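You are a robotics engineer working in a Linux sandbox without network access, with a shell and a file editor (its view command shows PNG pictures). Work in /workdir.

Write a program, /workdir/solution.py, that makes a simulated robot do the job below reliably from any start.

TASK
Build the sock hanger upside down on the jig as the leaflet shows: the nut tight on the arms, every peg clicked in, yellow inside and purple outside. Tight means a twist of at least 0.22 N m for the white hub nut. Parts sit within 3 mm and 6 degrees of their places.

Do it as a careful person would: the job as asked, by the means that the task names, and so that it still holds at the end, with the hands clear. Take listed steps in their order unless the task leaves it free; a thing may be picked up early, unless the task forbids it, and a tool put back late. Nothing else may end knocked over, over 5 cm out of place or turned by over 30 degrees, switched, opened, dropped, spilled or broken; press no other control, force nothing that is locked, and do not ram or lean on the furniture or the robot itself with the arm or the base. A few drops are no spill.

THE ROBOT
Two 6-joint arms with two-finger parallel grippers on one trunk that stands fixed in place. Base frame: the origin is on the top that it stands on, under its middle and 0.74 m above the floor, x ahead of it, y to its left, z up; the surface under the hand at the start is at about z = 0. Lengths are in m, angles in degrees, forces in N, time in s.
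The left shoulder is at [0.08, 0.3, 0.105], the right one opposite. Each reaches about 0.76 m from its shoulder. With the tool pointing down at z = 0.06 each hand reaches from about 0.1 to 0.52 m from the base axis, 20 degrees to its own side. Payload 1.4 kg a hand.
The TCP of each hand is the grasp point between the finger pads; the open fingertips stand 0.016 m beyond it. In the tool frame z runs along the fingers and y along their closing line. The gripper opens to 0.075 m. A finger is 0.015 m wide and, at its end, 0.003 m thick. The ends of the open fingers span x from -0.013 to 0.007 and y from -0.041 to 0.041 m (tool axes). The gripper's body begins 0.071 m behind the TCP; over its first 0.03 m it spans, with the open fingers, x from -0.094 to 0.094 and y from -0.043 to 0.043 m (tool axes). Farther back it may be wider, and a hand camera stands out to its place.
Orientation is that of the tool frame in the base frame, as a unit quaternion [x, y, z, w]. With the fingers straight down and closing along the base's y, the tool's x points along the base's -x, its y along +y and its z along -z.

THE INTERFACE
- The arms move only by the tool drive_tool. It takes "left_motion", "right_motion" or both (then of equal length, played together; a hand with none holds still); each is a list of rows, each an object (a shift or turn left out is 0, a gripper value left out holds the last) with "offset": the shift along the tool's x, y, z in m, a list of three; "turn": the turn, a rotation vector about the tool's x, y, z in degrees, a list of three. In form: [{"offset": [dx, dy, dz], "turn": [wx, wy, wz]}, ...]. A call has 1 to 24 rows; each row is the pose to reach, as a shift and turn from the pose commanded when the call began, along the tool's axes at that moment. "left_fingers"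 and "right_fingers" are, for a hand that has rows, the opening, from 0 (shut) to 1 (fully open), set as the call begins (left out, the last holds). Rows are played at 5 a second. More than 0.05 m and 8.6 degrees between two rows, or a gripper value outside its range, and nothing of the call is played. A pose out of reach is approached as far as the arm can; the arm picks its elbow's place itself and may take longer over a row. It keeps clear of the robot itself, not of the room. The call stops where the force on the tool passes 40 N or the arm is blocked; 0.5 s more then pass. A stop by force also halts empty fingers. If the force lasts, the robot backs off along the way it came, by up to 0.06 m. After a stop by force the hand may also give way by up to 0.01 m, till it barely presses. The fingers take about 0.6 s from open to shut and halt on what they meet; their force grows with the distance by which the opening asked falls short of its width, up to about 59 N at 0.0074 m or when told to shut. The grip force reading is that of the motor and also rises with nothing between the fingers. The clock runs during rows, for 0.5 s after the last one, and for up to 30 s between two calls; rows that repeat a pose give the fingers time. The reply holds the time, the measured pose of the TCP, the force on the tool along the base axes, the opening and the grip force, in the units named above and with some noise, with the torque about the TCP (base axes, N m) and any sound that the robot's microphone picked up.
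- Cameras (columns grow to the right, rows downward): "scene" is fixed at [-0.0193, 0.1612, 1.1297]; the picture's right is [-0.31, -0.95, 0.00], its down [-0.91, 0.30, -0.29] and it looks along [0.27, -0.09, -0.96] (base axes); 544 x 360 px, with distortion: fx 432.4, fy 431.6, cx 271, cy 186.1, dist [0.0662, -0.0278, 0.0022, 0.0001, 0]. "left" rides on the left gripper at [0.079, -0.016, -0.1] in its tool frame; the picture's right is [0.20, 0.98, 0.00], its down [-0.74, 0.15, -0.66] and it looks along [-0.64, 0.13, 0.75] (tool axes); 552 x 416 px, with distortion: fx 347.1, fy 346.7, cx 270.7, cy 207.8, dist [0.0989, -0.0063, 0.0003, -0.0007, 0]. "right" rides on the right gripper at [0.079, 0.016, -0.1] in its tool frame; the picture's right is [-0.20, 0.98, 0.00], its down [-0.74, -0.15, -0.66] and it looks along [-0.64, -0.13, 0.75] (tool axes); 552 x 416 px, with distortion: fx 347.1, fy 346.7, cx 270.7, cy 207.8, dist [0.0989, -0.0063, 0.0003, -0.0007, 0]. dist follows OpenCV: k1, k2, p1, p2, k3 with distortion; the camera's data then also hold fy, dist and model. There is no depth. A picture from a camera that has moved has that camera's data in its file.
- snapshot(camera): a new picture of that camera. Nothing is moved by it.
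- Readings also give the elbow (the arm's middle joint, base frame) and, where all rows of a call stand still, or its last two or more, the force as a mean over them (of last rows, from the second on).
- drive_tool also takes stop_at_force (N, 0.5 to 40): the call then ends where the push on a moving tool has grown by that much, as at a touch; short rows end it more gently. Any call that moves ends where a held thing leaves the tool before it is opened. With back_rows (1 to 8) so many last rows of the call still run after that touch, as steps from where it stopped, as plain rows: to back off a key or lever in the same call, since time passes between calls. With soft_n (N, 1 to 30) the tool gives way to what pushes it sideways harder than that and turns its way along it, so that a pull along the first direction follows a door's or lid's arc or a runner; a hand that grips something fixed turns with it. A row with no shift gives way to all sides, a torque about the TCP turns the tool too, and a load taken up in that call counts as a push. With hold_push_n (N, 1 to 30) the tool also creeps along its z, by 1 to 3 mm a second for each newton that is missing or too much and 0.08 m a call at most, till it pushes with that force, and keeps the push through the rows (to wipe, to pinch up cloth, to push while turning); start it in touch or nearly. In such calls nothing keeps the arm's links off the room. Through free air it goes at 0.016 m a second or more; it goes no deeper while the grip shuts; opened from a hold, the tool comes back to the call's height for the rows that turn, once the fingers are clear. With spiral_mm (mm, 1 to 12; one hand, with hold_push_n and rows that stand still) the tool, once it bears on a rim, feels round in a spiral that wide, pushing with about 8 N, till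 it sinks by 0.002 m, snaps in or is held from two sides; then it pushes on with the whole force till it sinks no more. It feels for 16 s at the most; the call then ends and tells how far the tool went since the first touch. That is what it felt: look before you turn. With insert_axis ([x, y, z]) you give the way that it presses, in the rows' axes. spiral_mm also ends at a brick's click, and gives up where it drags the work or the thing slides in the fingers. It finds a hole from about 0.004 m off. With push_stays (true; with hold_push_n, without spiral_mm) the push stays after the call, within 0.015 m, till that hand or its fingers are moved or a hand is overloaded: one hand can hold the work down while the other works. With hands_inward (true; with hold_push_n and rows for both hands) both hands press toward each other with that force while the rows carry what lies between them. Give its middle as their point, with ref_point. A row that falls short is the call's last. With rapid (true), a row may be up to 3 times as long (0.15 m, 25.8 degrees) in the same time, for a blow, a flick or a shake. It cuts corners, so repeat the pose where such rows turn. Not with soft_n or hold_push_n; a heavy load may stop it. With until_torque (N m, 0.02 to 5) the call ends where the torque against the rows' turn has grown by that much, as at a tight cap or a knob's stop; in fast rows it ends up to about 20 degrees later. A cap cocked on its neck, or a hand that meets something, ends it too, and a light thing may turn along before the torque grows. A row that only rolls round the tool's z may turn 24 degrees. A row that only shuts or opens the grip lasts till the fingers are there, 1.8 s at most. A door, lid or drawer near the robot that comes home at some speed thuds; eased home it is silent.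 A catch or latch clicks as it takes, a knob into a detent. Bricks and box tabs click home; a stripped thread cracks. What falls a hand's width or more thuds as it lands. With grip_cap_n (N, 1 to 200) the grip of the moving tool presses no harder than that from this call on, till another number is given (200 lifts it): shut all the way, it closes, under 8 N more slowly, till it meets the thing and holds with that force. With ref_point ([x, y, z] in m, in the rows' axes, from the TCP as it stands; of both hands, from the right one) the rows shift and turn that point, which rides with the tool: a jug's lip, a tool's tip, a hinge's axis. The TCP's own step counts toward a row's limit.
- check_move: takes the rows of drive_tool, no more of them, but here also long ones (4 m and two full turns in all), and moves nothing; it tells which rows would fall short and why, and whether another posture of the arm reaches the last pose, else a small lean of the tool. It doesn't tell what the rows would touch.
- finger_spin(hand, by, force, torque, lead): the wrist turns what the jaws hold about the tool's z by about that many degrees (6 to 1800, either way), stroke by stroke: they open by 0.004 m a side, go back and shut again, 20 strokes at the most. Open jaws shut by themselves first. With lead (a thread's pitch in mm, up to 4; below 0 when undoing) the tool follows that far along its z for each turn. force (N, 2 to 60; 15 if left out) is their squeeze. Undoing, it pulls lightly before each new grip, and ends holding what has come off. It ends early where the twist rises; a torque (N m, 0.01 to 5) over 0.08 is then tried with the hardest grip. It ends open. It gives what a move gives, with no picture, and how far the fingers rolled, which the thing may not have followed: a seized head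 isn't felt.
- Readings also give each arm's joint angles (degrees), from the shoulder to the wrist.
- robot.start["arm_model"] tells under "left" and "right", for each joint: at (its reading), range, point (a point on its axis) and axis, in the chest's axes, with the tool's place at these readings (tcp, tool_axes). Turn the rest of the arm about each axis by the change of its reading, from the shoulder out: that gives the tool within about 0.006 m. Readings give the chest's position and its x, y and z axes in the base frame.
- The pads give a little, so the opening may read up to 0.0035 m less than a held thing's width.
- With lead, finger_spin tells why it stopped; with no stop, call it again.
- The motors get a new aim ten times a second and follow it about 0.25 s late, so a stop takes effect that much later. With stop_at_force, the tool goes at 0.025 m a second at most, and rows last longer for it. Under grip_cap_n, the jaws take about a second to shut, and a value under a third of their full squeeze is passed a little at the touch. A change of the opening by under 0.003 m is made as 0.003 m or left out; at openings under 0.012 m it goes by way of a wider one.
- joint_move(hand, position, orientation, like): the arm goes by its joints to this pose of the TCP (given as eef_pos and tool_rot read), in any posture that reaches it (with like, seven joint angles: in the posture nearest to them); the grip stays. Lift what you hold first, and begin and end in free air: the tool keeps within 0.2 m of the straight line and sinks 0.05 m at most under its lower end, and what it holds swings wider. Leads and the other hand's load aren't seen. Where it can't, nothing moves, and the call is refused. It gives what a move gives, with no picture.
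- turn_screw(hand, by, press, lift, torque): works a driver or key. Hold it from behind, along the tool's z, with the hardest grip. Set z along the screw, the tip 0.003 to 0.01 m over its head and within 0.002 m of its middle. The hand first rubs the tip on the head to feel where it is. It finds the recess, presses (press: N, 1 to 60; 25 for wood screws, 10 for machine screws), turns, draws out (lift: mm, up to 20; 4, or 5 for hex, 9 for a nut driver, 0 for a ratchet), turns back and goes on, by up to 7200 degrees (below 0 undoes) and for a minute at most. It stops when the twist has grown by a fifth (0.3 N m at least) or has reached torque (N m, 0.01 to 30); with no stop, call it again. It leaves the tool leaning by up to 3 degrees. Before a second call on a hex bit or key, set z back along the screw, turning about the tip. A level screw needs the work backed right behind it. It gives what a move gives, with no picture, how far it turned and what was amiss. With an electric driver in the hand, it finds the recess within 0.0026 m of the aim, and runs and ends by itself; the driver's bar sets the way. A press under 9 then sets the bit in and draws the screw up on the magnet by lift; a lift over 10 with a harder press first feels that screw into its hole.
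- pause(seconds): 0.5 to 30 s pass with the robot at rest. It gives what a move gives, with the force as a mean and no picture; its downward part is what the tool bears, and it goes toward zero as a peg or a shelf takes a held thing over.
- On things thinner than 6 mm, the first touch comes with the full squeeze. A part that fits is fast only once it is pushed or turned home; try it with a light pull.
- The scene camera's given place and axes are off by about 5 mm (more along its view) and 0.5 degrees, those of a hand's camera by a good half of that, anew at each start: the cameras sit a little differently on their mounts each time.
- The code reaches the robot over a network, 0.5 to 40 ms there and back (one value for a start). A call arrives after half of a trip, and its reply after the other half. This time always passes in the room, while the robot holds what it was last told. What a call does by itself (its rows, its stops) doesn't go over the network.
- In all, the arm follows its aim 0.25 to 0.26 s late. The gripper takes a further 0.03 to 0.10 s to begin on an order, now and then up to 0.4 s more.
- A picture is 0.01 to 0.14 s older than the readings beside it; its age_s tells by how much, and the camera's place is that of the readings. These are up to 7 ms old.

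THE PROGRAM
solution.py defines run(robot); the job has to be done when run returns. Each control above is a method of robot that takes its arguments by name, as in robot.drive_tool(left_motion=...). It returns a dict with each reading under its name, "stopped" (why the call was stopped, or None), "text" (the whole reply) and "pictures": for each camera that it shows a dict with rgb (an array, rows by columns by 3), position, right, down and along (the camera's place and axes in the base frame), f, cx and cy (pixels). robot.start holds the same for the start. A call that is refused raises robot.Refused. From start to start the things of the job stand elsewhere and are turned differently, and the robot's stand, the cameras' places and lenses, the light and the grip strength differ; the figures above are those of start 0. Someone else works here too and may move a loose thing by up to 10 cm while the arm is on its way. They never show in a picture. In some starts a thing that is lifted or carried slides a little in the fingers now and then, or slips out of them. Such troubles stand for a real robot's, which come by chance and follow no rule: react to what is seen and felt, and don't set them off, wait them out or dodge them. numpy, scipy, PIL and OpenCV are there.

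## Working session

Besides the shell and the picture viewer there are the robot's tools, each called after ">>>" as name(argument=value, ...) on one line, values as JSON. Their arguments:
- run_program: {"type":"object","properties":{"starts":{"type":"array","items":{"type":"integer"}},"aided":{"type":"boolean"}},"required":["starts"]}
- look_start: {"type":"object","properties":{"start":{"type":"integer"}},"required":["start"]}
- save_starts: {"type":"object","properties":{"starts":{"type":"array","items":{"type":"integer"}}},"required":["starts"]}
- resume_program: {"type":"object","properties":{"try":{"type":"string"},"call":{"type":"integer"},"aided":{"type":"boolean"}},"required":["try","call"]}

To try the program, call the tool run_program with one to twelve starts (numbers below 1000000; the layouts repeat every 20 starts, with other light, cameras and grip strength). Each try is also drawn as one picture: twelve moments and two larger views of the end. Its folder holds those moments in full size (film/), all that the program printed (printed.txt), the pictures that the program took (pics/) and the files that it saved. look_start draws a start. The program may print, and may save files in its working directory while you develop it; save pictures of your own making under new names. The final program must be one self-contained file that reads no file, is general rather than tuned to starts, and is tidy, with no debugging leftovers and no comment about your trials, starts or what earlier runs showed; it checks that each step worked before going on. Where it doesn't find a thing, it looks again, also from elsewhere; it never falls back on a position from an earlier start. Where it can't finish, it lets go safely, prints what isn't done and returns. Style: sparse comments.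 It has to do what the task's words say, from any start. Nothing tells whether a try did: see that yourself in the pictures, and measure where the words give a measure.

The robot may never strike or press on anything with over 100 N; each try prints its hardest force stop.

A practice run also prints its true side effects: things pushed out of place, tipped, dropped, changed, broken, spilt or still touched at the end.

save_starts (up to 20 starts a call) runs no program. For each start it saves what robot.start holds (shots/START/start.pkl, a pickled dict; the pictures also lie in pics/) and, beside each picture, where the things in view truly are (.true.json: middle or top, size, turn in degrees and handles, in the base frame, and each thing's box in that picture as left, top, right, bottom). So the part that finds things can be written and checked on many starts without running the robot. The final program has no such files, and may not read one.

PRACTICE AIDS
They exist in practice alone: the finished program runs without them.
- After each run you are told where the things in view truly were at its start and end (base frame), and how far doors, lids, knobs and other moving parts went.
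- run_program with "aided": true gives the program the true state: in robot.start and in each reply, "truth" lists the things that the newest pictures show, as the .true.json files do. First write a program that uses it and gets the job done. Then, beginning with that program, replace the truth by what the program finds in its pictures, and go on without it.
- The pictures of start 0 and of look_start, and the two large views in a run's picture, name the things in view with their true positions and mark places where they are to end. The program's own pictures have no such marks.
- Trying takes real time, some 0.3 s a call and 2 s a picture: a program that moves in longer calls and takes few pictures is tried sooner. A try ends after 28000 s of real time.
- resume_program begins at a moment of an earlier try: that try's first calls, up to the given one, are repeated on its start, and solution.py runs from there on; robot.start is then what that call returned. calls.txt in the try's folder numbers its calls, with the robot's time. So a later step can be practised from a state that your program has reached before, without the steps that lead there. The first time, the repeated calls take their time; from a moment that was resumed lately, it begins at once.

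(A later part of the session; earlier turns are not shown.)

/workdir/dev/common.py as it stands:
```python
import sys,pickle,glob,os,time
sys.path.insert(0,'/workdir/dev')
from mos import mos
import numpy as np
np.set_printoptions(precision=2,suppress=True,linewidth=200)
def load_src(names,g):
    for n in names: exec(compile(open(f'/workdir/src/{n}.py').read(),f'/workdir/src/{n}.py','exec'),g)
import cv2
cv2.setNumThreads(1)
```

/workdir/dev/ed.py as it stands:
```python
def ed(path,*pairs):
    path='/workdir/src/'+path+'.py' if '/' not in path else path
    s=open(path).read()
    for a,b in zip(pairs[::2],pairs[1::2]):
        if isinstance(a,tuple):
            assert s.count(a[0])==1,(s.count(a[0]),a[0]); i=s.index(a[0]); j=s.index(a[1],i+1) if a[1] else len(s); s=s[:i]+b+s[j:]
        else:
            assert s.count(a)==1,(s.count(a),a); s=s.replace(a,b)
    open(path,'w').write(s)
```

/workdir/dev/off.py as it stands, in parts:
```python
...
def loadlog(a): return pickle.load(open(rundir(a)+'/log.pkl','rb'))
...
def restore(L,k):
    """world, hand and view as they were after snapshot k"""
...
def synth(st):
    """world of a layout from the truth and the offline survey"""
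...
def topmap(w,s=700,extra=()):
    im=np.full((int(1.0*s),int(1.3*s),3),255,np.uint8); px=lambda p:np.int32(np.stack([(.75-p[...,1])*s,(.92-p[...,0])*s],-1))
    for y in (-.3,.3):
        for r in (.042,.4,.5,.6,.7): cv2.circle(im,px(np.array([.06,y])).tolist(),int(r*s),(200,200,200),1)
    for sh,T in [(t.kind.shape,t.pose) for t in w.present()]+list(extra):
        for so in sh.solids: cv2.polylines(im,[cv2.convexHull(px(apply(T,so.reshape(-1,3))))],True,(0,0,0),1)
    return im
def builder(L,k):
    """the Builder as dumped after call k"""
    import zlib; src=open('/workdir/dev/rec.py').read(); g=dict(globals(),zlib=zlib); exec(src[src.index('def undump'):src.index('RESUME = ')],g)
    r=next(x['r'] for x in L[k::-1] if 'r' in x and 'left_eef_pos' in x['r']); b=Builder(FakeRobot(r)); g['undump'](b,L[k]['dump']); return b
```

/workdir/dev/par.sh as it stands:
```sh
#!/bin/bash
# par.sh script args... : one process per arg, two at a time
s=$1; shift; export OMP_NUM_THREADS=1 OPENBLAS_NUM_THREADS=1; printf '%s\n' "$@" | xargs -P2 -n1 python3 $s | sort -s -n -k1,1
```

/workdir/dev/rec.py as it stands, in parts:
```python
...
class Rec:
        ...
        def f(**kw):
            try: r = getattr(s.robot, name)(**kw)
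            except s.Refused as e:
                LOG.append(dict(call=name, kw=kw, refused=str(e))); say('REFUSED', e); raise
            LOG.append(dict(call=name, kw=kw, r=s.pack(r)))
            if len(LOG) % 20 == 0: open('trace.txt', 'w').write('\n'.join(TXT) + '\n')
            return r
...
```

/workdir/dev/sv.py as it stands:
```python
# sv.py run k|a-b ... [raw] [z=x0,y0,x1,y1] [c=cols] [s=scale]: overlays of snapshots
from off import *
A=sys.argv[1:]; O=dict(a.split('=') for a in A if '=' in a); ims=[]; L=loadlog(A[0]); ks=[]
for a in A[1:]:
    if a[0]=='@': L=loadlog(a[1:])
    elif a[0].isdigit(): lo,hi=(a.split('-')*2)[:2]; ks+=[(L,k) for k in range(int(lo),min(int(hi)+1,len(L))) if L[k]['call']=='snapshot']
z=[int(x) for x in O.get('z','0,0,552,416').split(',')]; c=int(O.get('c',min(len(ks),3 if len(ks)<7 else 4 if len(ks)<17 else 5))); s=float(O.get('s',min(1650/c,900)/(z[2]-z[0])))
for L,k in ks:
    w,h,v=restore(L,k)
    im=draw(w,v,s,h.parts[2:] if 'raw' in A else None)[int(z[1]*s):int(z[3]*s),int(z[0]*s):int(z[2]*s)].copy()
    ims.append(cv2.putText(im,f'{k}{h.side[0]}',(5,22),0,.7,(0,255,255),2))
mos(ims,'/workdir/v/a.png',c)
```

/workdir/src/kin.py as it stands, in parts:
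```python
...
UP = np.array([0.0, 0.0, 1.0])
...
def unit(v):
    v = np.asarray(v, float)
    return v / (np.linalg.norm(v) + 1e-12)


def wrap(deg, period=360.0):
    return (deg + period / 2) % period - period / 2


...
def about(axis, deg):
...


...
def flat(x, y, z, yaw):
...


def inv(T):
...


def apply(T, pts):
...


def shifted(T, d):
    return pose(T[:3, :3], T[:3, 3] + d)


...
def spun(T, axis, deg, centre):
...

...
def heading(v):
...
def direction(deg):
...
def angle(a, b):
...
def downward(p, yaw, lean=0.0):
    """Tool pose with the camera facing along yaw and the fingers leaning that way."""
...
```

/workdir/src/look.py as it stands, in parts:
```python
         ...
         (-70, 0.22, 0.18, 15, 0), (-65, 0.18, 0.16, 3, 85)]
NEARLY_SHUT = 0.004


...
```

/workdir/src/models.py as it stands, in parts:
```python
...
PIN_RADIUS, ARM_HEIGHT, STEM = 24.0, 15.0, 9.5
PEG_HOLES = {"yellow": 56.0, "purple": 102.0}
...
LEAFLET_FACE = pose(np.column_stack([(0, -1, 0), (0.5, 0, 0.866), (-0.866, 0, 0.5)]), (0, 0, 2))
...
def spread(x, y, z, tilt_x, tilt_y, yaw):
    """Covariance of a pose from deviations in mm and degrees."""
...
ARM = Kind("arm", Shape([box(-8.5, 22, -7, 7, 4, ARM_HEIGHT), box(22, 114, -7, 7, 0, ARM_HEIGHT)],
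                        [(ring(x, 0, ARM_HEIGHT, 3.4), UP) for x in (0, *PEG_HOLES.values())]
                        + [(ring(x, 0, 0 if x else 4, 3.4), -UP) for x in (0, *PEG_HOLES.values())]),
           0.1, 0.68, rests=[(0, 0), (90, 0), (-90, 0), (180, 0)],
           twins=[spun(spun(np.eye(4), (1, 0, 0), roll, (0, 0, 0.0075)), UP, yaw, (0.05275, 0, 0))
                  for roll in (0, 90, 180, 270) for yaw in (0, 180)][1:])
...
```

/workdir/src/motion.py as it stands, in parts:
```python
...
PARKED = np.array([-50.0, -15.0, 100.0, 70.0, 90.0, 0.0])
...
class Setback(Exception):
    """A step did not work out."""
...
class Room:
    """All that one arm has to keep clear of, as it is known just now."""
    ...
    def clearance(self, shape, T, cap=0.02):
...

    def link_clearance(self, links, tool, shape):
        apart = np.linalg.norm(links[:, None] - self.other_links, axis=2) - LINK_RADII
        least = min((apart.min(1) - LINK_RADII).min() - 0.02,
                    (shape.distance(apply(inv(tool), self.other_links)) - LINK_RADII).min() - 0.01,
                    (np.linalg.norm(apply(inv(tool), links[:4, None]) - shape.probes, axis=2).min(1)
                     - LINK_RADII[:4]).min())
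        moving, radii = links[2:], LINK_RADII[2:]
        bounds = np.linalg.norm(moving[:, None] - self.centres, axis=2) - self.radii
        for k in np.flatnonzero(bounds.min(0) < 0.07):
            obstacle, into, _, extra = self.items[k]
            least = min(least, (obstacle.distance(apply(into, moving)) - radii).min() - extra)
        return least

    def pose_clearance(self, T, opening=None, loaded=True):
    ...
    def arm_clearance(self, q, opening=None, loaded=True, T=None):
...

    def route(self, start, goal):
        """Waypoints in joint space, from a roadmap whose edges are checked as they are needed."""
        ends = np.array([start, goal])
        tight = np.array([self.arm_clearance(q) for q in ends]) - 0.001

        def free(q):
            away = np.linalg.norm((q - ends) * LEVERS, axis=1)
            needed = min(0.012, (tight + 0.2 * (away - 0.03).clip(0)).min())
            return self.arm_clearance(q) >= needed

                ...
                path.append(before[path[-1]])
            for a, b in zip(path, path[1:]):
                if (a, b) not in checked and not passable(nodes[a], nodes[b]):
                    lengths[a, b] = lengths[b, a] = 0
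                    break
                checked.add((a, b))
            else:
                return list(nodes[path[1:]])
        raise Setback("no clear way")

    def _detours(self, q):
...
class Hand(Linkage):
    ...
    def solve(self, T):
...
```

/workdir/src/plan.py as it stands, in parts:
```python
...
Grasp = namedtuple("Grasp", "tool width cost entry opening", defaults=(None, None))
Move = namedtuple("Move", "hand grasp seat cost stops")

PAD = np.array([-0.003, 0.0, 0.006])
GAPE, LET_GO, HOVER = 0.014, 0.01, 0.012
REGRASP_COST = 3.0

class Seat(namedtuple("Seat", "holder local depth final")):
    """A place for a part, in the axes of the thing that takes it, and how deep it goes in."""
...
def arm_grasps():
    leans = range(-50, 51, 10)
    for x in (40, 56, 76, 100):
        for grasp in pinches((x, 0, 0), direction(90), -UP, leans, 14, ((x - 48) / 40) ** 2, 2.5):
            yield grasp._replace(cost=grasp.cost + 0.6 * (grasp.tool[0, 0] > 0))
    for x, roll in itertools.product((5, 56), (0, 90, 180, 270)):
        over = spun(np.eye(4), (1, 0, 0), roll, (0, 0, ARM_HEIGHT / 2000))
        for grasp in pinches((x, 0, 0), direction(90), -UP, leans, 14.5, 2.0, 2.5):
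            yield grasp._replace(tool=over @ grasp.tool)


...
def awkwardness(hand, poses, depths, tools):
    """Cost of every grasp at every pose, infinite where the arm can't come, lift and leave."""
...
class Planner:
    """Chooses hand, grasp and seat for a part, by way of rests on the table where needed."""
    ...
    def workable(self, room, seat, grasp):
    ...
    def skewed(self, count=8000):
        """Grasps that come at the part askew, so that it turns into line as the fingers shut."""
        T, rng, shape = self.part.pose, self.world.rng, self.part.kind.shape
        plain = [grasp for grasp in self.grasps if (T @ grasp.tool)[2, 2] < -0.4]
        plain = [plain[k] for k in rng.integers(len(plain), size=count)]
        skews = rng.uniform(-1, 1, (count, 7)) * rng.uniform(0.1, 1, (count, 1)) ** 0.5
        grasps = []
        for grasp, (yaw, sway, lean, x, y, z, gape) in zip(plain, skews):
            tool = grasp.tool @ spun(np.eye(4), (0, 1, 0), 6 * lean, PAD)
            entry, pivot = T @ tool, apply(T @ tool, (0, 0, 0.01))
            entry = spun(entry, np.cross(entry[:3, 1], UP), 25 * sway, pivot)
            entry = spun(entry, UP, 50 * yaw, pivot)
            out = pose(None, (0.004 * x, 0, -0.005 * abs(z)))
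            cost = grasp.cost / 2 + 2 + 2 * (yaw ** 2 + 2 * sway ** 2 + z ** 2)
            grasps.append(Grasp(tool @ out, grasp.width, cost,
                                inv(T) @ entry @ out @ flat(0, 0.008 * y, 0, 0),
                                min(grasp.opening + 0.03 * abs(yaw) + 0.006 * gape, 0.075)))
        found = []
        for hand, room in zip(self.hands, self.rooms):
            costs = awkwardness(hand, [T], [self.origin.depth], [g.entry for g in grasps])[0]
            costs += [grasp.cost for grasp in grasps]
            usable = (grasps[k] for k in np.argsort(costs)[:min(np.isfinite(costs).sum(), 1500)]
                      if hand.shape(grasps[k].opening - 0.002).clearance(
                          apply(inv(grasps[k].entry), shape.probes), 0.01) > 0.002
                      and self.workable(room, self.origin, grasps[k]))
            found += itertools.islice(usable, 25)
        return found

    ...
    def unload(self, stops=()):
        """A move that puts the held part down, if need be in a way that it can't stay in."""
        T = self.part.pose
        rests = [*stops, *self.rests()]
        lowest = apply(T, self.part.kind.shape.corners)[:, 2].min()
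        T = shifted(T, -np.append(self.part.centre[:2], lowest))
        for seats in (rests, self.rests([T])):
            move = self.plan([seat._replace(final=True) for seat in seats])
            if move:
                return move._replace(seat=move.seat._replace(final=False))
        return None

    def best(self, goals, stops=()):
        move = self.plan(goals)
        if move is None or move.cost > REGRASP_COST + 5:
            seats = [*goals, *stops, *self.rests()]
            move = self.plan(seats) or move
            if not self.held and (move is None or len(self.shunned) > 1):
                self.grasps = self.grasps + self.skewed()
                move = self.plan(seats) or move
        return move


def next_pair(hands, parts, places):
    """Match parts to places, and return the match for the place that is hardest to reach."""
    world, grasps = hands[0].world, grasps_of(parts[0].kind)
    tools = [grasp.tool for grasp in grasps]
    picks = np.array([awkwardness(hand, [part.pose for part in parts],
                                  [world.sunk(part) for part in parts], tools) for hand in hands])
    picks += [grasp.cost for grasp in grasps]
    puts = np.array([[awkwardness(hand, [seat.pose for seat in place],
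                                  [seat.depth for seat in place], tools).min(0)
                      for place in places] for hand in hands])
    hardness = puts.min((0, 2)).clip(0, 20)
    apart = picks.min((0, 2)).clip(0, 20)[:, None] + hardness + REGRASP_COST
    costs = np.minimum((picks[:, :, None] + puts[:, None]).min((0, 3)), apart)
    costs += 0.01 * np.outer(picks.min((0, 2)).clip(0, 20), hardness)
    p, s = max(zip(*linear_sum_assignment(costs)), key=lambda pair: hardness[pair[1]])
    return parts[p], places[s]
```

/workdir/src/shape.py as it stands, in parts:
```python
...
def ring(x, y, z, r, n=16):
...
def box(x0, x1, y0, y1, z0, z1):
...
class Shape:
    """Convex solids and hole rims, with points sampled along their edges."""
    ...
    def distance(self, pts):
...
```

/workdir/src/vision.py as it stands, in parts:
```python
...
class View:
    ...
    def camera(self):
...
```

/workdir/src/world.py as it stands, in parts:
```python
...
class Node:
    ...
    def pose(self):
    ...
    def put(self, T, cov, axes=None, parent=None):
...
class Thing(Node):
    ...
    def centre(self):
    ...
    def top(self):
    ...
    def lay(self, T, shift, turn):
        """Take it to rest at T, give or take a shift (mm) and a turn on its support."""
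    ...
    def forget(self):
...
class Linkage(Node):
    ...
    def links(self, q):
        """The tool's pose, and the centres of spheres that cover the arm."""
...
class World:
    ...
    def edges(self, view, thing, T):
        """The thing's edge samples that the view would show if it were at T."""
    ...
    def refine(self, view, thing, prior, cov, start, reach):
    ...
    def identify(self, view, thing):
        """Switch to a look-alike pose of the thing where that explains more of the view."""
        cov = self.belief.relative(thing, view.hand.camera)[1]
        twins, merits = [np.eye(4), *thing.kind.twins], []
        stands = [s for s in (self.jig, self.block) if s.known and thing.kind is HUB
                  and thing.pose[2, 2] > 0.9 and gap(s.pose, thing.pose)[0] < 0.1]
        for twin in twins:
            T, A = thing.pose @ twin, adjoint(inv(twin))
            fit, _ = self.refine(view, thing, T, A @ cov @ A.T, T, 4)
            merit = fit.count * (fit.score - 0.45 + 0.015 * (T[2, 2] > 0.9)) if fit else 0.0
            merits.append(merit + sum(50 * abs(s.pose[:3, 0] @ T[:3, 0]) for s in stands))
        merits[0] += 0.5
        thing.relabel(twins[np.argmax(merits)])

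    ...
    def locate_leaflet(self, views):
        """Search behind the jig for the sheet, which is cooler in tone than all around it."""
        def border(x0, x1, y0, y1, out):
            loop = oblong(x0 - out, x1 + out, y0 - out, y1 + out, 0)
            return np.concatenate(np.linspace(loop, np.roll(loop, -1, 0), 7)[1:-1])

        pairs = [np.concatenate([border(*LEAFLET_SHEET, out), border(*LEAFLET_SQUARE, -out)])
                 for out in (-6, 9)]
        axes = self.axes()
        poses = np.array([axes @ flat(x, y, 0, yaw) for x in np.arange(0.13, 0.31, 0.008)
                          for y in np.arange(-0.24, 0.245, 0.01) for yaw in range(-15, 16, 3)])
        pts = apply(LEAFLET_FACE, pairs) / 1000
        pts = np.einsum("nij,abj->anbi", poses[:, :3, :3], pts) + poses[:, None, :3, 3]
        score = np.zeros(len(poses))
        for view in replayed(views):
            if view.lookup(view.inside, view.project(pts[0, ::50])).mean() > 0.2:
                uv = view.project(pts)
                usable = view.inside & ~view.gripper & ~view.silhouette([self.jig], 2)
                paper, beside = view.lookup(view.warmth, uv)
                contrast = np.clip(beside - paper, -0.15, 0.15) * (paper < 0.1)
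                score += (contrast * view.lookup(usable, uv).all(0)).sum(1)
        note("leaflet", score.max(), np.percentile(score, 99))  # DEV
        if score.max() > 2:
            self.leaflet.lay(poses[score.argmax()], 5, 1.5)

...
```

```bash
cd /workdir/dev && python3 sv.py 022:5 109 112-125 raw c=3
```

```text
(no output)
```

View /workdir/v/a.png

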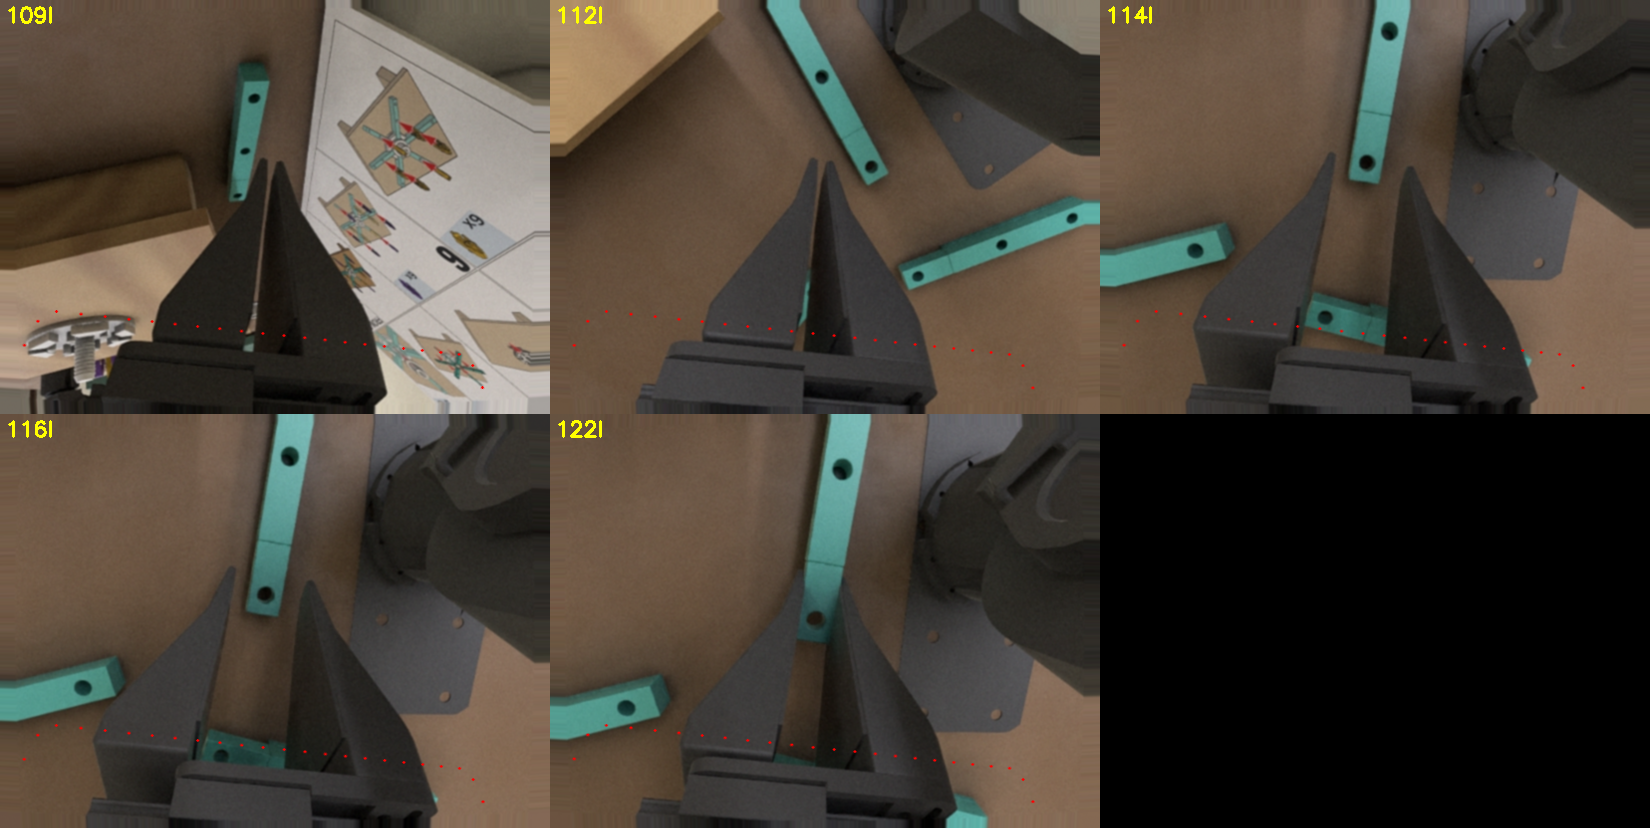

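```bash
cd /workdir/dev && cat > id1.py <<'E'
from off import *
np.set_printoptions(precision=1,suppress=True,linewidth=200)
def mk(g): return Shape([box(-8.5, 22-g, -7, 7, 4, ARM_HEIGHT), box(22+g, 114, -7, 7, 0, ARM_HEIGHT)],
                        [(ring(x, 0, ARM_HEIGHT, 3.4), UP) for x in (0, *PEG_HOLES.values())]
                        + [(ring(x, 0, 0 if x else 4, 3.4), -UP) for x in (0, *PEG_HOLES.values())])
S=[mk(0),mk(.15)]; L=loadlog(sys.argv[1]); R=[[],[]]
for k,e in enumerate(L[:300]):
    if 'state' not in e: continue
    w,h,v=restore(L,k)
    for a in w.arms:
        if a.known and a is not h.load and a.centre[2]<.02 and w.edges(v,a,a.pose).share>.55 and np.linalg.norm(a.centre-v.camera[:3,3])<.5:
            T0=a.pose if a.pose[2,2]>.9 else a.pose@ARM.twins[3]
            for i,s in enumerate(S):
                ARM.shape=s; M=[]
                for tw in [np.eye(4),*ARM.twins]:
                    T=T0@tw; f,_=w.refine(v,a,T,spread(1,1,.5,.3,.3,.5),T,4); M.append((f.count*(f.score-.45),f.count) if f else (0,1))
                M=np.array(M); R[i].append((M[1:,0]-M[0,0])/M[0,1]*100)
for r in R:
    r=np.array(r); print(sys.argv[1],len(r),'wrong',(r>0).sum(0),'p90',np.percentile(r,90,axis=0),'max',r.max(0))
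E
./par.sh id1.py 022:5 022:0
```

```text
022:0 34 wrong [3 5 4 4 2 5 1] p90 [-0.8  0.7  0.1  0.5 -2.3  1.2 -1.2] max [1.7 3.1 3.7 2.6 0.3 4.3 2.8]
022:0 34 wrong [3 6 6 8 4 6 5] p90 [-1.3  2.4  1.   1.   0.8  2.2  0.6] max [2.8 6.  3.9 3.5 3.2 5.5 5.1]
022:5 58 wrong [1 1 1 4 0 1 1] p90 [ -5.1 -10.3  -8.   -1.3  -9.9  -9.6  -6.5] max [ 0.8  0.7  1.4  2.4 -0.8  1.2  1.1]
022:5 58 wrong [1 1 1 3 1 1 1] p90 [ -7.9 -10.7 -10.   -1.2 -11.5  -9.7  -9.8] max [5.  2.4 7.1 1.5 4.1 0.8 6.8]
```

```bash
cd /workdir/dev && python3 - <<'E'
from ed import ed
ed('world','0.015 * (T[2, 2] > 0.9)','0.05 * (T[2, 2] > 0.9)')
ed('plan','itertools.product((5, 56), (0, 90, 180, 270))','itertools.product((0, 56, 106), (0, 90, 180, 270))',
'''Move = namedtuple("Move", "hand grasp seat cost stops")
''','''Move = namedtuple("Move", "hand grasp seat cost stops")
Rake = namedtuple("Rake", "hand start shift outcome cost")
''',
'''PAD = np.array([-0.003, 0.0, 0.006])
GAPE, LET_GO, HOVER = 0.014, 0.01, 0.012
''','''PAD, TIP = np.array([-0.003, 0.0, 0.006]), np.array([0.0, 0.0, 0.016])
GAPE, LET_GO, HOVER, NEARLY_SHUT = 0.014, 0.01, 0.012, 0.004
''',
'''        return move


def next_pair''','''        return move

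    def shoves(self, count=400):
        """Straight pushes on the part's side: the spot touched, the shift and the pose it ends in."""
        T, centre, rng, shape = self.part.pose, self.part.centre, self.world.rng, self.part.kind.shape
        pts = apply(T, shape.corners)
        rim = pts[cv2.convexHull(np.float32(pts)[:, :2].copy(), returnPoints=False)[:, 0]]
        rim[:, 2] = pts[:, 2].min()
        sides = np.roll(rim, -1, 0) - rim
        lengths = np.linalg.norm(sides, axis=1)
        for k in rng.choice(len(rim), count, p=lengths / lengths.sum()):
            spot = rim[k] + rng.uniform(0.06, 0.94) * sides[k]
            skew = rng.uniform(-35, 35)
            yaw = heading(sides[k]) + 90 + skew
            lever, off = np.linalg.norm(centre - spot), wrap(heading(centre - spot) - yaw)
            for length in np.arange(0.015, 0.11, 0.015):
                growth = math.exp(length * lever / (lever ** 2 + shape.radius ** 2 / 3))
                turn = 2 * math.degrees(math.atan(math.tan(math.radians(off / 2)) * growth)) - off
                outcome = shifted(spun(T, UP, turn, spot), length * direction(yaw))
                if (abs(turn - skew) > 40
                        or self.rooms[0].clearance(shape, shifted(outcome, 0.004 * UP)) < 0):
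                    break
                if length > 0.02:
                    yield spot, length * direction(yaw), outcome

    def rakes(self, hand, room, shoves):
        """Those of the shoves that a hand's shut fingertips can give, the most useful first."""
        rng, jaws = self.world.rng, hand.shape(NEARLY_SHUT)
        probes = apply(self.part.pose, self.part.kind.shape.probes)
        yaw = heading(self.part.centre - hand.foot)
        tools = np.array([
            pose(about(direction(yaw + 90), -lean) @ about(direction(yaw), sway))
            @ downward((0, 0, 0), yaw + roll) @ pose(None, -TIP)
            for lean, sway, roll in rng.uniform((-20, -35, -115), (72, 35, 115), (300, 3))])
        tools[:, 2, 3] = 0.005 - (tools[:, 2, :3] @ jaws.corners[jaws.corners[:, 2] > 0].T).min(1)

        def remoteness(shove):
            centre = apply(shove[2], self.part.kind.shape.centre)
            return 40 * abs(np.linalg.norm(centre - hand.foot) - 0.33)

        for spot, shift, outcome in sorted(shoves, key=remoteness):
            starts = tools.copy()
            starts[:, :3, 3] += spot - np.outer(rng.uniform(0.008, 0.03, len(tools)), unit(shift))
            steps = [pose(None, d) for d in (0 * UP, shift, shift / 2, 0.02 * UP, shift + 0.02 * UP)]
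            starts = starts[hand.solve(np.array(steps)[:, None] @ starts)[1].min(0) > 4]
            for T in starts[np.argsort(starts[:, 2, 2] + rng.uniform(0, 0.5, len(starts)))[:25]]:
                if jaws.clearance(apply(inv(T), probes), 0.01) > 0.003 and all(
                        room.pose_clearance(step @ T, NEARLY_SHUT) > 0.003 for step in steps):
                    yield Rake(hand, T, shift, outcome, remoteness((spot, shift, outcome)))
                    break

    def rake(self):
        """A stroke that pushes a part which can't be gripped to a handier place, or None."""
        shoves, options = list(self.shoves()), []
        for hand, room in zip(self.hands, self.rooms):
            for rake in itertools.islice(self.rakes(hand, room, shoves), 60):
                seat = Seat(self.part, inv(self.part.pose) @ rake.outcome, 0.0, False)
                costs = awkwardness(hand, [seat.pose], [0], [g.tool for g in self.grasps])[0]
                grips = sum(np.isfinite(costs[k]) and self.workable(room, seat, self.grasps[k])
                            for k in np.argsort(costs)[:12])
                options.append(rake._replace(cost=rake.cost - 3 * math.sqrt(grips)))
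        return min(options, key=lambda rake: rake.cost, default=None)


def next_pair''')
ed('look','NEARLY_SHUT = 0.004\n','')
ed('motion','''    def route(self, start, goal):
''','''    def route(self, start, goal, margin=0.012):
''','needed = min(0.012, (','needed = min(margin, (',
'''        raise Setback("no clear way")
''','''        if margin < 0.004:
            raise Setback("no clear way")
        return self.route(start, goal, margin / 2)
''')
E
cat > p3.py <<'E'
from off import *
import time
np.set_printoptions(precision=3,suppress=True)
ims=[]
L=loadlog('022:0'); b=builder(L,231); h=b.hands[0]; r=Room(h); print(r.arm_clearance(h.posture.joints)); t=time.time()
try: print([h.links(q)[0][:3,3] for q in [h.posture.joints]+r.route(h.posture.joints,PARKED)])
except Setback as e: print(e)
print(time.time()-t)
for st in (6,9):
    w,H=synth(st); w.hub.put(w.jig.pose@flat(0,0,.07,0),spread(1,1,1,1,1,1)); A=sorted(w.arms,key=lambda a:np.linalg.norm(a.centre-H[0].foot))
    for k,a in enumerate(A[:5]): a.put(w.hub.pose@flat(*direction(60*k)*.024,60*k),spread(1,1,1,1,1,1))
    p=A[5]
    for _ in range(3):
        t=time.time(); R=Planner(H,p).rake(); print(st,time.time()-t,R and (R.cost,R.shift,angle(R.start[:3,2],-UP),H[0].solve(R.start)))
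        if not R: break
        if _==0: ims.append(topmap(w,1200,extra=[(H[0].shape(.004),R.start),(ARM.shape,R.outcome)])[:600,200:900])
        p.lay(R.outcome,1,1); m=Planner(H,p).best([Seat(w.hub,flat(*direction(300)*.024,300),.009,True)]); print(m and m.cost)
        if m: break
cv2.imwrite('../v/a.png',np.hstack(ims))
E
python3 p3.py
```

```text
0.005786552543227574
no clear way
2.8064918518066406
6 9.959330081939697 (np.float64(15.27670533862042), array([ 0.009, -0.029,  0.   ]), 53.67670206320529, (array([  -4.773,   69.509,   42.432,   17.251,   69.897, -106.826]), np.float64(11.17411249721458)))
None
6 14.015785217285156 (np.float64(15.26433898757242), array([ 0.002, -0.03 ,  0.   ]), 52.58185675481524, (array([-3.962, 70.525, 39.84 , 17.184, 86.669, 86.165]), np.float64(31.83491116064077)))
None
6 11.934455156326294 None
9 4.12542462348938 (np.float64(15.258096371789634), array([-0.035,  0.049,  0.   ]), 55.15822432389799, (array([-2.563, 73.424, 31.187, 20.288, 89.448, 54.989]), np.float64(23.60601595078987)))
None
9 1.8203105926513672 (np.float64(10.444785876147824), array([-0.062,  0.085,  0.   ]), 61.60336681924837, (array([ -4.632,  66.34 ,  52.941,  -0.347, 100.203,  77.838]), np.float64(40.16153233897907)))
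9.396698
```

View /workdir/v/a.png

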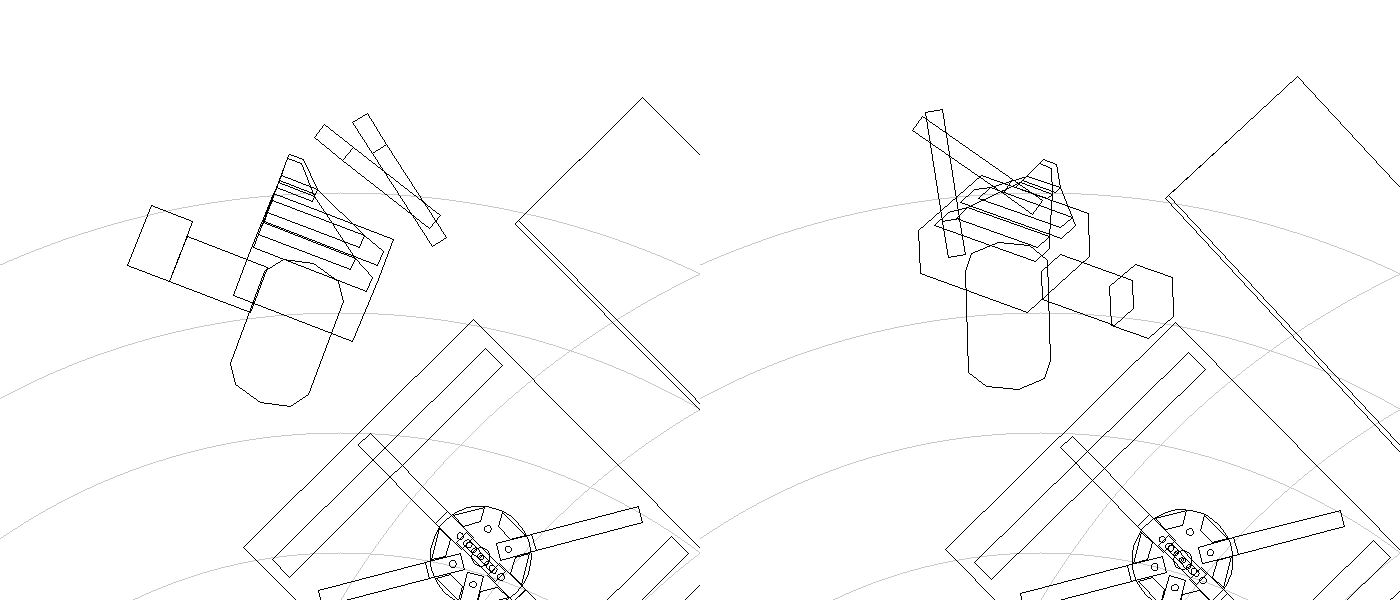

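```bash
cd /workdir/dev && python3 - <<'E'
from ed import ed
ed('motion','''    def link_clearance(self''','''    def sift(self, tools, opening):
        """A quick, rough test of many tool poses: False where the hand surely can't be."""
        fine = self.hand.solve(tools)[1] > 4
        pts = apply_each(tools[fine], self.hand.shape(opening).probes[::9])
        hit = pts[..., 2] < 0
        for (obstacle, into, _, _), centre, radius in zip(self.items, self.centres, self.radii):
            if (np.linalg.norm(tools[fine, :3, 3] - centre, axis=1) < radius + 0.22).any():
                local = apply(into, pts)
                near = ((local > obstacle.low) & (local < obstacle.high)).all(-1)
                hit[near] |= obstacle.distance(local[near]) < 0
        fine[fine] = ~hit.any(1)
        return fine

    def link_clearance(self''')
ed('kin','''def shifted(T, d):''','''def apply_each(poses, pts):
    return pts @ poses[:, :3, :3].swapaxes(1, 2) + poses[:, None, :3, 3]


def shifted(T, d):''')
ed('world','''        pts = apply(LEAFLET_FACE, pairs) / 1000
        pts = np.einsum("nij,abj->anbi", poses[:, :3, :3], pts) + poses[:, None, :3, 3]
''','''        pts = apply_each(poses, apply(LEAFLET_FACE, pairs)[:, None] / 1000)
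''')
ed('plan',('    def shoves(self','def next_pair'),'''    def shoves(self, count=300):
        """Straight pushes on the part's side: the spot touched, the way and the poses it passes."""
        T, centre, shape = self.part.pose, self.part.centre, self.part.kind.shape
        pts, rng = apply(T, shape.corners), self.world.rng
        rim = pts[cv2.convexHull(np.float32(pts)[:, :2].copy(), returnPoints=False)[:, 0]]
        rim[:, 2] = pts[:, 2].min()
        sides = np.roll(rim, -1, 0) - rim
        lengths = np.linalg.norm(sides, axis=1)
        for k in rng.choice(len(rim), count, p=lengths / lengths.sum()):
            spot, skew = rim[k] + rng.uniform(0.06, 0.94) * sides[k], rng.uniform(-35, 35)
            yaw, outcomes = heading(sides[k]) + 90 + skew, []
            lever, off = np.linalg.norm(centre - spot), wrap(heading(centre - spot) - yaw)
            for length in RAKE_STEP * np.arange(1, 8):
                growth = math.exp(length * lever / (lever ** 2 + shape.radius ** 2 / 3))
                turn = 2 * math.degrees(math.atan(math.tan(math.radians(off / 2)) * growth)) - off
                outcome = shifted(spun(T, UP, turn, spot), length * direction(yaw))
                if (abs(turn - skew) > 40
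                        or self.rooms[0].clearance(shape, shifted(outcome, 0.004 * UP)) < 0):
                    break
                outcomes.append(outcome)
            if outcomes:
                yield spot, direction(yaw), outcomes

    def rakes(self, hand, room):
        """The shoves as far as a hand's shut fingertips can give them."""
        rng, part = self.world.rng, self.part
        yaw, tips = heading(part.centre - hand.foot), hand.shape(NEARLY_SHUT).probes
        tips = tips[tips[:, 2] > -0.03]
        tools = np.array([
            pose(about(direction(yaw + 90), -lean) @ about(direction(yaw), sway))
            @ downward((0, 0, 0), yaw + roll) @ pose(None, -TIP)
            for lean, sway, roll in rng.uniform((-20, -45, -125), (72, 45, 125), (1500, 3))])
        tools[:, 2, 3] += 0.005 - apply_each(tools, tips)[..., 2].min(1)
        for spot, way, outcomes in self.shoves():
            starts = pose(None, spot - 0.008 * way) @ tools
            starts = rng.permutation(starts[hand.solve(starts)[1] > 4])[:150]
            starts = starts[room.sift(starts, NEARLY_SHUT)]
            for _ in range(5):
                pts = apply_each(inv(part.pose) @ starts, tips).reshape(-1, 3)
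                gaps = part.kind.shape.distance(pts).reshape(-1, len(tips)).min(1)
                starts[gaps < 0.003, :3, 3] -= 0.005 * way
            starts, steps = starts[gaps >= 0.003], []
            for shift in (0 * UP, 0.02 * UP, *RAKE_STEP * np.outer(np.arange(1.3, 8), way)):
                fine = room.sift(pose(None, shift) @ starts, NEARLY_SHUT)
                if len(steps) == len(outcomes) + 2 or not fine.any():
                    break
                starts, steps = starts[fine], [*steps, shift]
            for T in starts[np.argsort(starts[:, 2, 2])[:8 * (len(steps) > 2)]]:
                if all(room.pose_clearance(shifted(T, d), NEARLY_SHUT) > 0.003 for d in steps[::-1]):
                    outcome = outcomes[len(steps) - 3]
                    reach = np.linalg.norm(apply(outcome, part.kind.shape.centre) - hand.foot)
                    yield Rake(hand, T, steps[-1], outcome, 40 * abs(reach - 0.33))
                    break

    def rake(self):
        """A stroke that pushes a part which can't be gripped to a handier place, or None."""
        options = []
        for hand, room in zip(self.hands, self.rooms):
            for rake in self.rakes(hand, room):
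                seat = Seat(self.part, inv(self.part.pose) @ rake.outcome, 0.0, False)
                costs = awkwardness(hand, [seat.pose], [0], [g.tool for g in self.grasps])[0]
                grips = sum(np.isfinite(costs[k]) and self.workable(room, seat, self.grasps[k])
                            for k in np.argsort(costs)[:12])
                options.append(rake._replace(cost=rake.cost - 3 * math.sqrt(grips)))
        return min(options, key=lambda rake: rake.cost, default=None)


''','REGRASP_COST = 3.0','REGRASP_COST, RAKE_STEP = 3.0, 0.015',
'''            costs += [grasp.cost for grasp in grasps]
            usable''','''            costs += [grasp.cost for grasp in grasps]
            costs[~room.sift(T @ [g.entry for g in grasps], GAPE)] = np.inf
            usable''')
E
cat > p3.py <<'E'
from off import *
import time
np.set_printoptions(precision=3,suppress=True,linewidth=200)
ims=[]
L=loadlog('022:0'); b=builder(L,231); h=b.hands[0]; r=Room(h); print(h.posture.joints,h.load.pose[:3,0])
for yaw in range(120,300,30):
    o=[]
    for d in (.02,.04,.06,.08):
        T=shifted(h.pose,d*direction(yaw)); q,rm=h.solve(T); o.append((rm/1000,r.clearance(h.shape(),T),r.clearance(ARM.shape,T@h.load.local),r.link_clearance(h.links(q)[1],T,h.shape())))
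    print(yaw,*(np.array(o)*1e3).round())
for st,n in ((6,0),(6,5),(9,0)):
    w,H=synth(st); w.hub.put(w.jig.pose@flat(0,0,.07,0),spread(1,1,1,1,1,1)); A=sorted(w.arms,key=lambda a:np.linalg.norm(a.centre-H[0].foot))
    for k,a in enumerate(A[:n]): a.put(w.hub.pose@flat(*direction(60*k)*.024,60*k),spread(1,1,1,1,1,1))
    p=A[5]
    for _ in range(4):
        t=time.time(); R=Planner(H,p).rake(); print(st,round(time.time()-t),R and (float(R.cost),R.shift,angle(R.start[:3,2],-UP),H[0].solve(R.start)[0]))
        if not R: break
        if _==0: ims.append(topmap(w,1000,extra=[(H[0].shape(.004),R.start),(ARM.shape,R.outcome)])[:500,200:750])
        p.lay(R.outcome,1,1); m=Planner(H,p).best([Seat(w.hub,flat(*direction(300)*.024,300),.009,True)]); print(m and m.cost)
        if m: break
cv2.imwrite('../v/a.png',np.hstack(ims))
E
python3 p3.py
```

```text
[ 77.718   3.321 125.627  51.805  99.082 -77.598] [0.897 0.441 0.001]
120 [36. 12. 10. 36.] [36. 12. -2. 26.] [35. 12. -7. 17.] [33. 12.  4. 34.]
150 [36. 12. 10. 29.] [35. 11. 10. 11.] [34.  6. 10. -6.] [33. -5. 10.  3.]
180 [36. 12. 10. 26.] [35.  4. 10.  6.] [ 34. -14.  10. -15.] [ 33. -30.  10. -35.]
210 [35. 12. 10. 25.] [35.  0. 10. 11.] [ 34. -18.  10.  -7.] [ 33. -37.  10. -24.]
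240 [35. 12. 10. 30.] [34.  6. 10. 23.] [33. -9. 10. 15.] [ 32. -23.  10.   6.]
270 [36.  6. 10. 38.] [35.  6. 10. 39.] [33.  6. 10. 40.] [32.  6. 10. 32.]
6 3 None
6 3 (15.091833684306629, array([-0.003, -0.019,  0.   ]), 61.4738339207706, array([ -1.928,  78.662,  30.523,   9.754,  81.407, -91.431]))
None
6 4 (14.81391546755405, array([-0.004, -0.019,  0.   ]), 58.99148689091408, array([ -1.937,  79.231,  26.186,  16.648,  76.431, -89.901]))
None
6 4 (14.16169166228081, array([-0.013, -0.032,  0.   ]), 60.28651625783621, array([ -3.953,  79.366,  26.322,  18.26 ,  62.831, -99.233]))
None
6 3 (14.113378218315466, array([ 0.003, -0.019,  0.   ]), 50.33876704682322, array([-6.338, 72.732, 32.511, 39.068, 51.961, 62.638]))
None
9 4 (14.947998256003208, array([-0.046,  0.045,  0.   ]), 53.23925511246423, array([-2.38 , 71.688, 36.056, 19.129, 93.005, 78.207]))
15.235407
```

View /workdir/v/a.png

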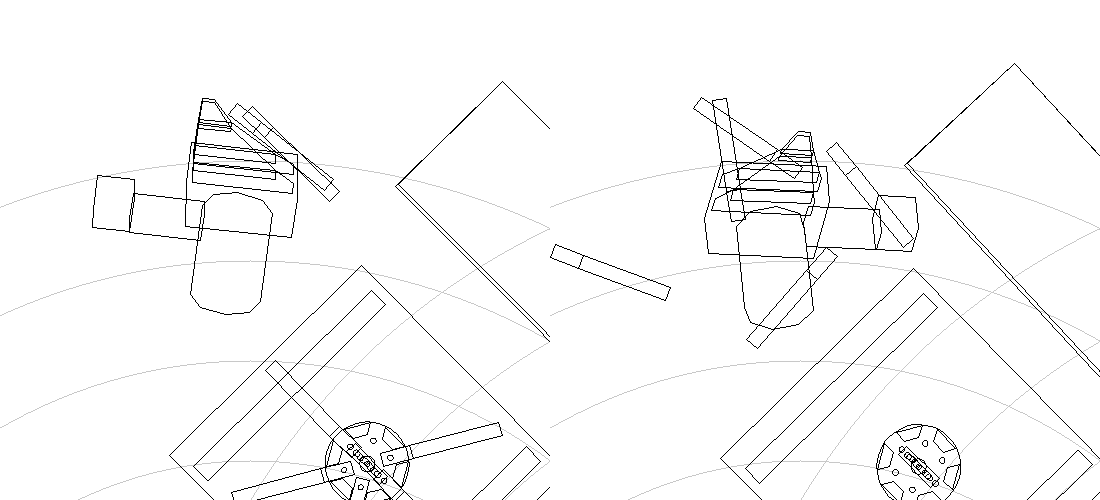

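```bash
cd /workdir/dev && cat > p4.py <<'E'
from off import *
from scipy.optimize import differential_evolution as de
np.set_printoptions(precision=1,suppress=True,linewidth=200)
n=int(sys.argv[1])
w,H=synth(6); w.hub.put(w.jig.pose@flat(0,0,.07,0),spread(1,1,1,1,1,1)); A=sorted(w.arms,key=lambda a:np.linalg.norm(a.centre-H[0].foot))
for k,a in enumerate(A[:5]):
    a.put(w.hub.pose@flat(*direction(60*k)*.024,60*k),spread(1,1,1,1,1,1))
    if not n: a.forget()
p=A[5]; h=H[0]; r=Room(h,[p]); sh=h.shape(.004); tips=sh.probes[sh.probes[:,2]>-.03]
for x in (105,85,55,25):
  for sg in (1,-1):
    spot=apply(p.pose,np.array([x,7,0])/1e3); way=-p.pose[:3,1]
    def parts(v):
        lean,sway,roll,g=v; T=pose(about(direction(90),-lean)@about(direction(0),sway))@downward((0,0,0),roll)@pose(None,-TIP); T[2,3]+=.005-apply(T,tips)[:,2].min(); T=shifted(T,spot-g*way/1e3); o=[sh.clearance(apply(inv(T)@p.pose,ARM.shape.probes),.02)]
        for d in (0,.03):
            U=shifted(T,d*way); q,rm=h.solve(U); o+=[rm/1000,r.clearance(sh,U),r.link_clearance(h.links(q)[1],U,sh)]
        return np.array(o)*1e3
    R=de(lambda v:-parts(v).min(),[(30,80),(-45,45),sorted((0,sg*130)),(5,35)],maxiter=25,popsize=10,polish=False,seed=1)
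    print(n,x,R.x,parts(R.x))
E
./par.sh p4.py 0 5
```

```text
0 105 [ 44.5 -18.   85.1   8.2] [-1.8 -0.2  5.   7.6 35.7  5.   2.6]
0 105 [ 47.5 -12.5 -46.9   9.4] [-1.   0.9  1.  -0.7 47.4  1.  -0.6]
0 85 [ 47.7 -11.9  77.4   8.9] [-0.6 -0.3  5.   9.9 42.9 -0.6  5. ]
0 85 [  49.3  -39.9 -108.6   34.6] [0.9 2.2 5.  6.6 7.5 5.  1.2]
0 55 [57.  -2.  82.1 34.8] [ 3.   4.1  5.   8.2 36.5  4.3  3.6]
0 55 [  52.1  -30.1 -111.6   34.2] [1.5 1.5 5.  7.4 5.2 5.  2.3]
0 25 [57.   7.7 66.9  5.1] [ 1.2 12.1  5.  10.6 48.3  3.1  6.1]
0 25 [  57.5  -19.5 -103.7   32.7] [ 0.5  0.7  4.1  4.6 14.   4.1  2.5]
5 105 [ 44.3 -16.8  84.7   8. ] [-1.8  3.1  5.   4.8 35.8  5.  -0.3]
5 105 [ 48.4  -8.6 -46.4  12.1] [-1.3 -3.3 -0.8 -2.7 47.  -3.6 -3.7]
5 85 [ 51.  -15.   80.   10.4] [-1.1 28.5  5.  15.  40.8 -1.  10. ]
5 85 [  48.2  -39.8 -111.7   31.3] [0.8 4.6 5.  6.1 4.1 5.  0.7]
5 55 [55.6 -1.9 82.3 29.3] [ 1.2  5.4  5.   7.9 36.4  5.   3.2]
5 55 [  52.4  -29.9 -110.5   34.7] [1.4 2.5 5.  6.8 6.4 5.  1.7]
5 25 [56.7  8.1 64.6  5. ] [ 1.3  4.   5.  10.3 46.9  3.   5.8]
5 25 [  49.8  -19.2 -113.2    9. ] [0.7 3.2 5.  6.5 3.3 5.  1.5]
```

```bash
cd /workdir/dev && cp ../src/plan.py plan_sidepush.py && python3 - <<'E'
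from ed import ed
ed('plan',('    def shoves(self','def next_pair'),'''    def presses(self, hand, count=6000):
        """Random tool poses with the shut fingertips on the part's top."""
        part, rng, shape = self.part, self.world.rng, self.part.kind.shape
        spots = []
        for x in np.arange(-0.05, 0.051, 0.01) * (part.kind is ARM):
            plumb = part.top + x * part.pose[:3, 0] - np.outer(np.arange(0, 0.05, 0.001), UP)
            spots.append(plumb[shape.distance(apply(inv(part.pose), plumb)).clip(0.0005).argmin()])
        yaw, tips = heading(part.centre - hand.foot), hand.shape(0).corners
        tools = np.array([
            pose(about(direction(yaw + 90), -lean) @ about(direction(yaw), sway))
            @ downward((0, 0, 0), yaw + roll)
            for lean, sway, roll in rng.uniform((-20, -40, -125), (70, 40, 125), (count, 3))])
        tips = apply_each(tools, tips[tips[:, 2] > 0])
        lowest = np.exp((tips[..., 2:].min(1, keepdims=True) - tips[..., 2:]) / 0.0005)
        tools[:, :3, 3] = rng.choice(spots, count) - (tips * lowest).sum(1) / lowest.sum(1)
        return tools

    def drags(self, hand, room):
        """The straight strokes along which a hand that presses on the part can draw it."""
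        part, presses = self.part, self.presses(hand)
        for rise in (0.0, 0.02):
            presses = presses[room.sift(flat(0, 0, rise, 0) @ presses, 0)]
        for yaw in range(0, 360, 15):
            starts, shifts = presses, [0.02 * UP, 0 * UP]
            for shift in np.outer(np.arange(0.015, 0.2, 0.015), direction(yaw)):
                starts = starts[room.sift(pose(None, shift) @ starts, 0)]
                shifts.append(shift)
                usable = (T for T in starts[np.argsort(starts[:, 2, 2])[:20]] if all(
                    room.pose_clearance(shifted(T, d), 0) > 0.003 for d in reversed(shifts)))
                blocked = room.clearance(part.kind.shape, shifted(part.pose, shift + 0.004 * UP))
                if blocked < 0 or (start := next(usable, None)) is None:
                    break
                reach = np.linalg.norm(part.centre + shift - hand.foot)
                yield Drag(hand, start, shift, 40 * abs(reach - 0.33) + 0.05 / np.linalg.norm(shift))

    def drag(self):
        """A stroke that draws a part which can't be gripped to a handier place, or None."""
        options = []
        for hand, room in zip(self.hands, self.rooms):
            for drag in self.drags(hand, room):
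                seat = Seat(self.part, pose(None, drag.shift @ self.part.pose[:3, :3]), 0.0, False)
                costs = awkwardness(hand, [seat.pose], [0], [g.tool for g in self.grasps])[0]
                grips = sum(np.isfinite(costs[k]) and self.workable(room, seat, self.grasps[k])
                            for k in np.argsort(costs)[:12])
                options.append(drag._replace(cost=drag.cost - 3 * math.sqrt(grips)))
        return min(options, key=lambda drag: drag.cost, default=None)


''','REGRASP_COST, RAKE_STEP = 3.0, 0.015','REGRASP_COST = 3.0',
'Rake = namedtuple("Rake", "hand start shift outcome cost")','Drag = namedtuple("Drag", "hand start shift cost")',
'PAD, TIP = np.array([-0.003, 0.0, 0.006]), np.array([0.0, 0.0, 0.016])','PAD = np.array([-0.003, 0.0, 0.006])')
ed('motion','''near = ((local > obstacle.low) & (local < obstacle.high)).all(-1)
                hit[near] |= obstacle.distance(local[near]) < 0''','''near = ((local > obstacle.low - 0.003) & (local < obstacle.high + 0.003)).all(-1)
                hit[near] |= obstacle.distance(local[near]) < 0.003''','''False where the hand surely can't be''','''False where the hand has no room''')
E
cat > p3.py <<'E'
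from off import *
import time
np.set_printoptions(precision=3,suppress=True,linewidth=200)
ims=[]
for st,n in ((6,0),(6,5),(9,0)):
    w,H=synth(st); w.hub.put(w.jig.pose@flat(0,0,.07,0),spread(1,1,1,1,1,1)); A=sorted(w.arms,key=lambda a:np.linalg.norm(a.centre-H[0].foot))
    for k,a in enumerate(A[:n]): a.put(w.hub.pose@flat(*direction(60*k)*.024,60*k),spread(1,1,1,1,1,1))
    p=A[5]
    for _ in range(4):
        t=time.time(); R=Planner(H,p).drag(); print(st,round(time.time()-t),R and (float(R.cost),R.shift,angle(R.start[:3,2],-UP),H[0].solve(R.start)[0]))
        if not R: break
        out=shifted(p.pose,R.shift)
        if _==0: ims.append(topmap(w,1000,extra=[(H[0].shape(.004),R.start),(ARM.shape,out)])[:500,200:750])
        p.lay(out,1,1); m=Planner(H,p).best([Seat(w.hub,flat(*direction(300)*.024,300),.009,True)]); print(m and m.cost)
        if m: break
cv2.imwrite('../v/a.png',np.hstack(ims))
E
python3 p3.py
```

```text
6 2 (14.876078007857792, array([-0.039,  0.022,  0.   ]), 51.096564682122114, array([-3.343, 71.443, 35.116, 23.542, 77.505, 81.453]))
None
6 2 (14.489499252986244, array([-0.012, -0.043,  0.   ]), 35.95493423371694, array([ -5.041,  68.422,  33.371,  45.081,  75.361, 105.761]))
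None
6 2 (12.695535821984587, array([-0.045,  0.   ,  0.   ]), 52.033076568681956, array([-7.271, 69.579, 39.244, 22.215, 69.87 , 75.992]))
None
6 2 (12.680545923395048, array([-0.   , -0.075,  0.   ]), 41.21397411653583, array([-6.769, 66.094, 36.555, 38.731, 74.596, 59.777]))
None
6 3 (10.456825513269656, array([-0.138,  0.138,  0.   ]), 51.096564682122114, array([-3.343, 71.443, 35.116, 23.542, 77.505, 81.453]))
11.397469
9 4 (12.5708107863043, array([-0.106,  0.106,  0.   ]), 43.086418743630524, array([ -4.481,  67.661,  38.357,  30.951,  90.659, 106.384]))
6.248893
```

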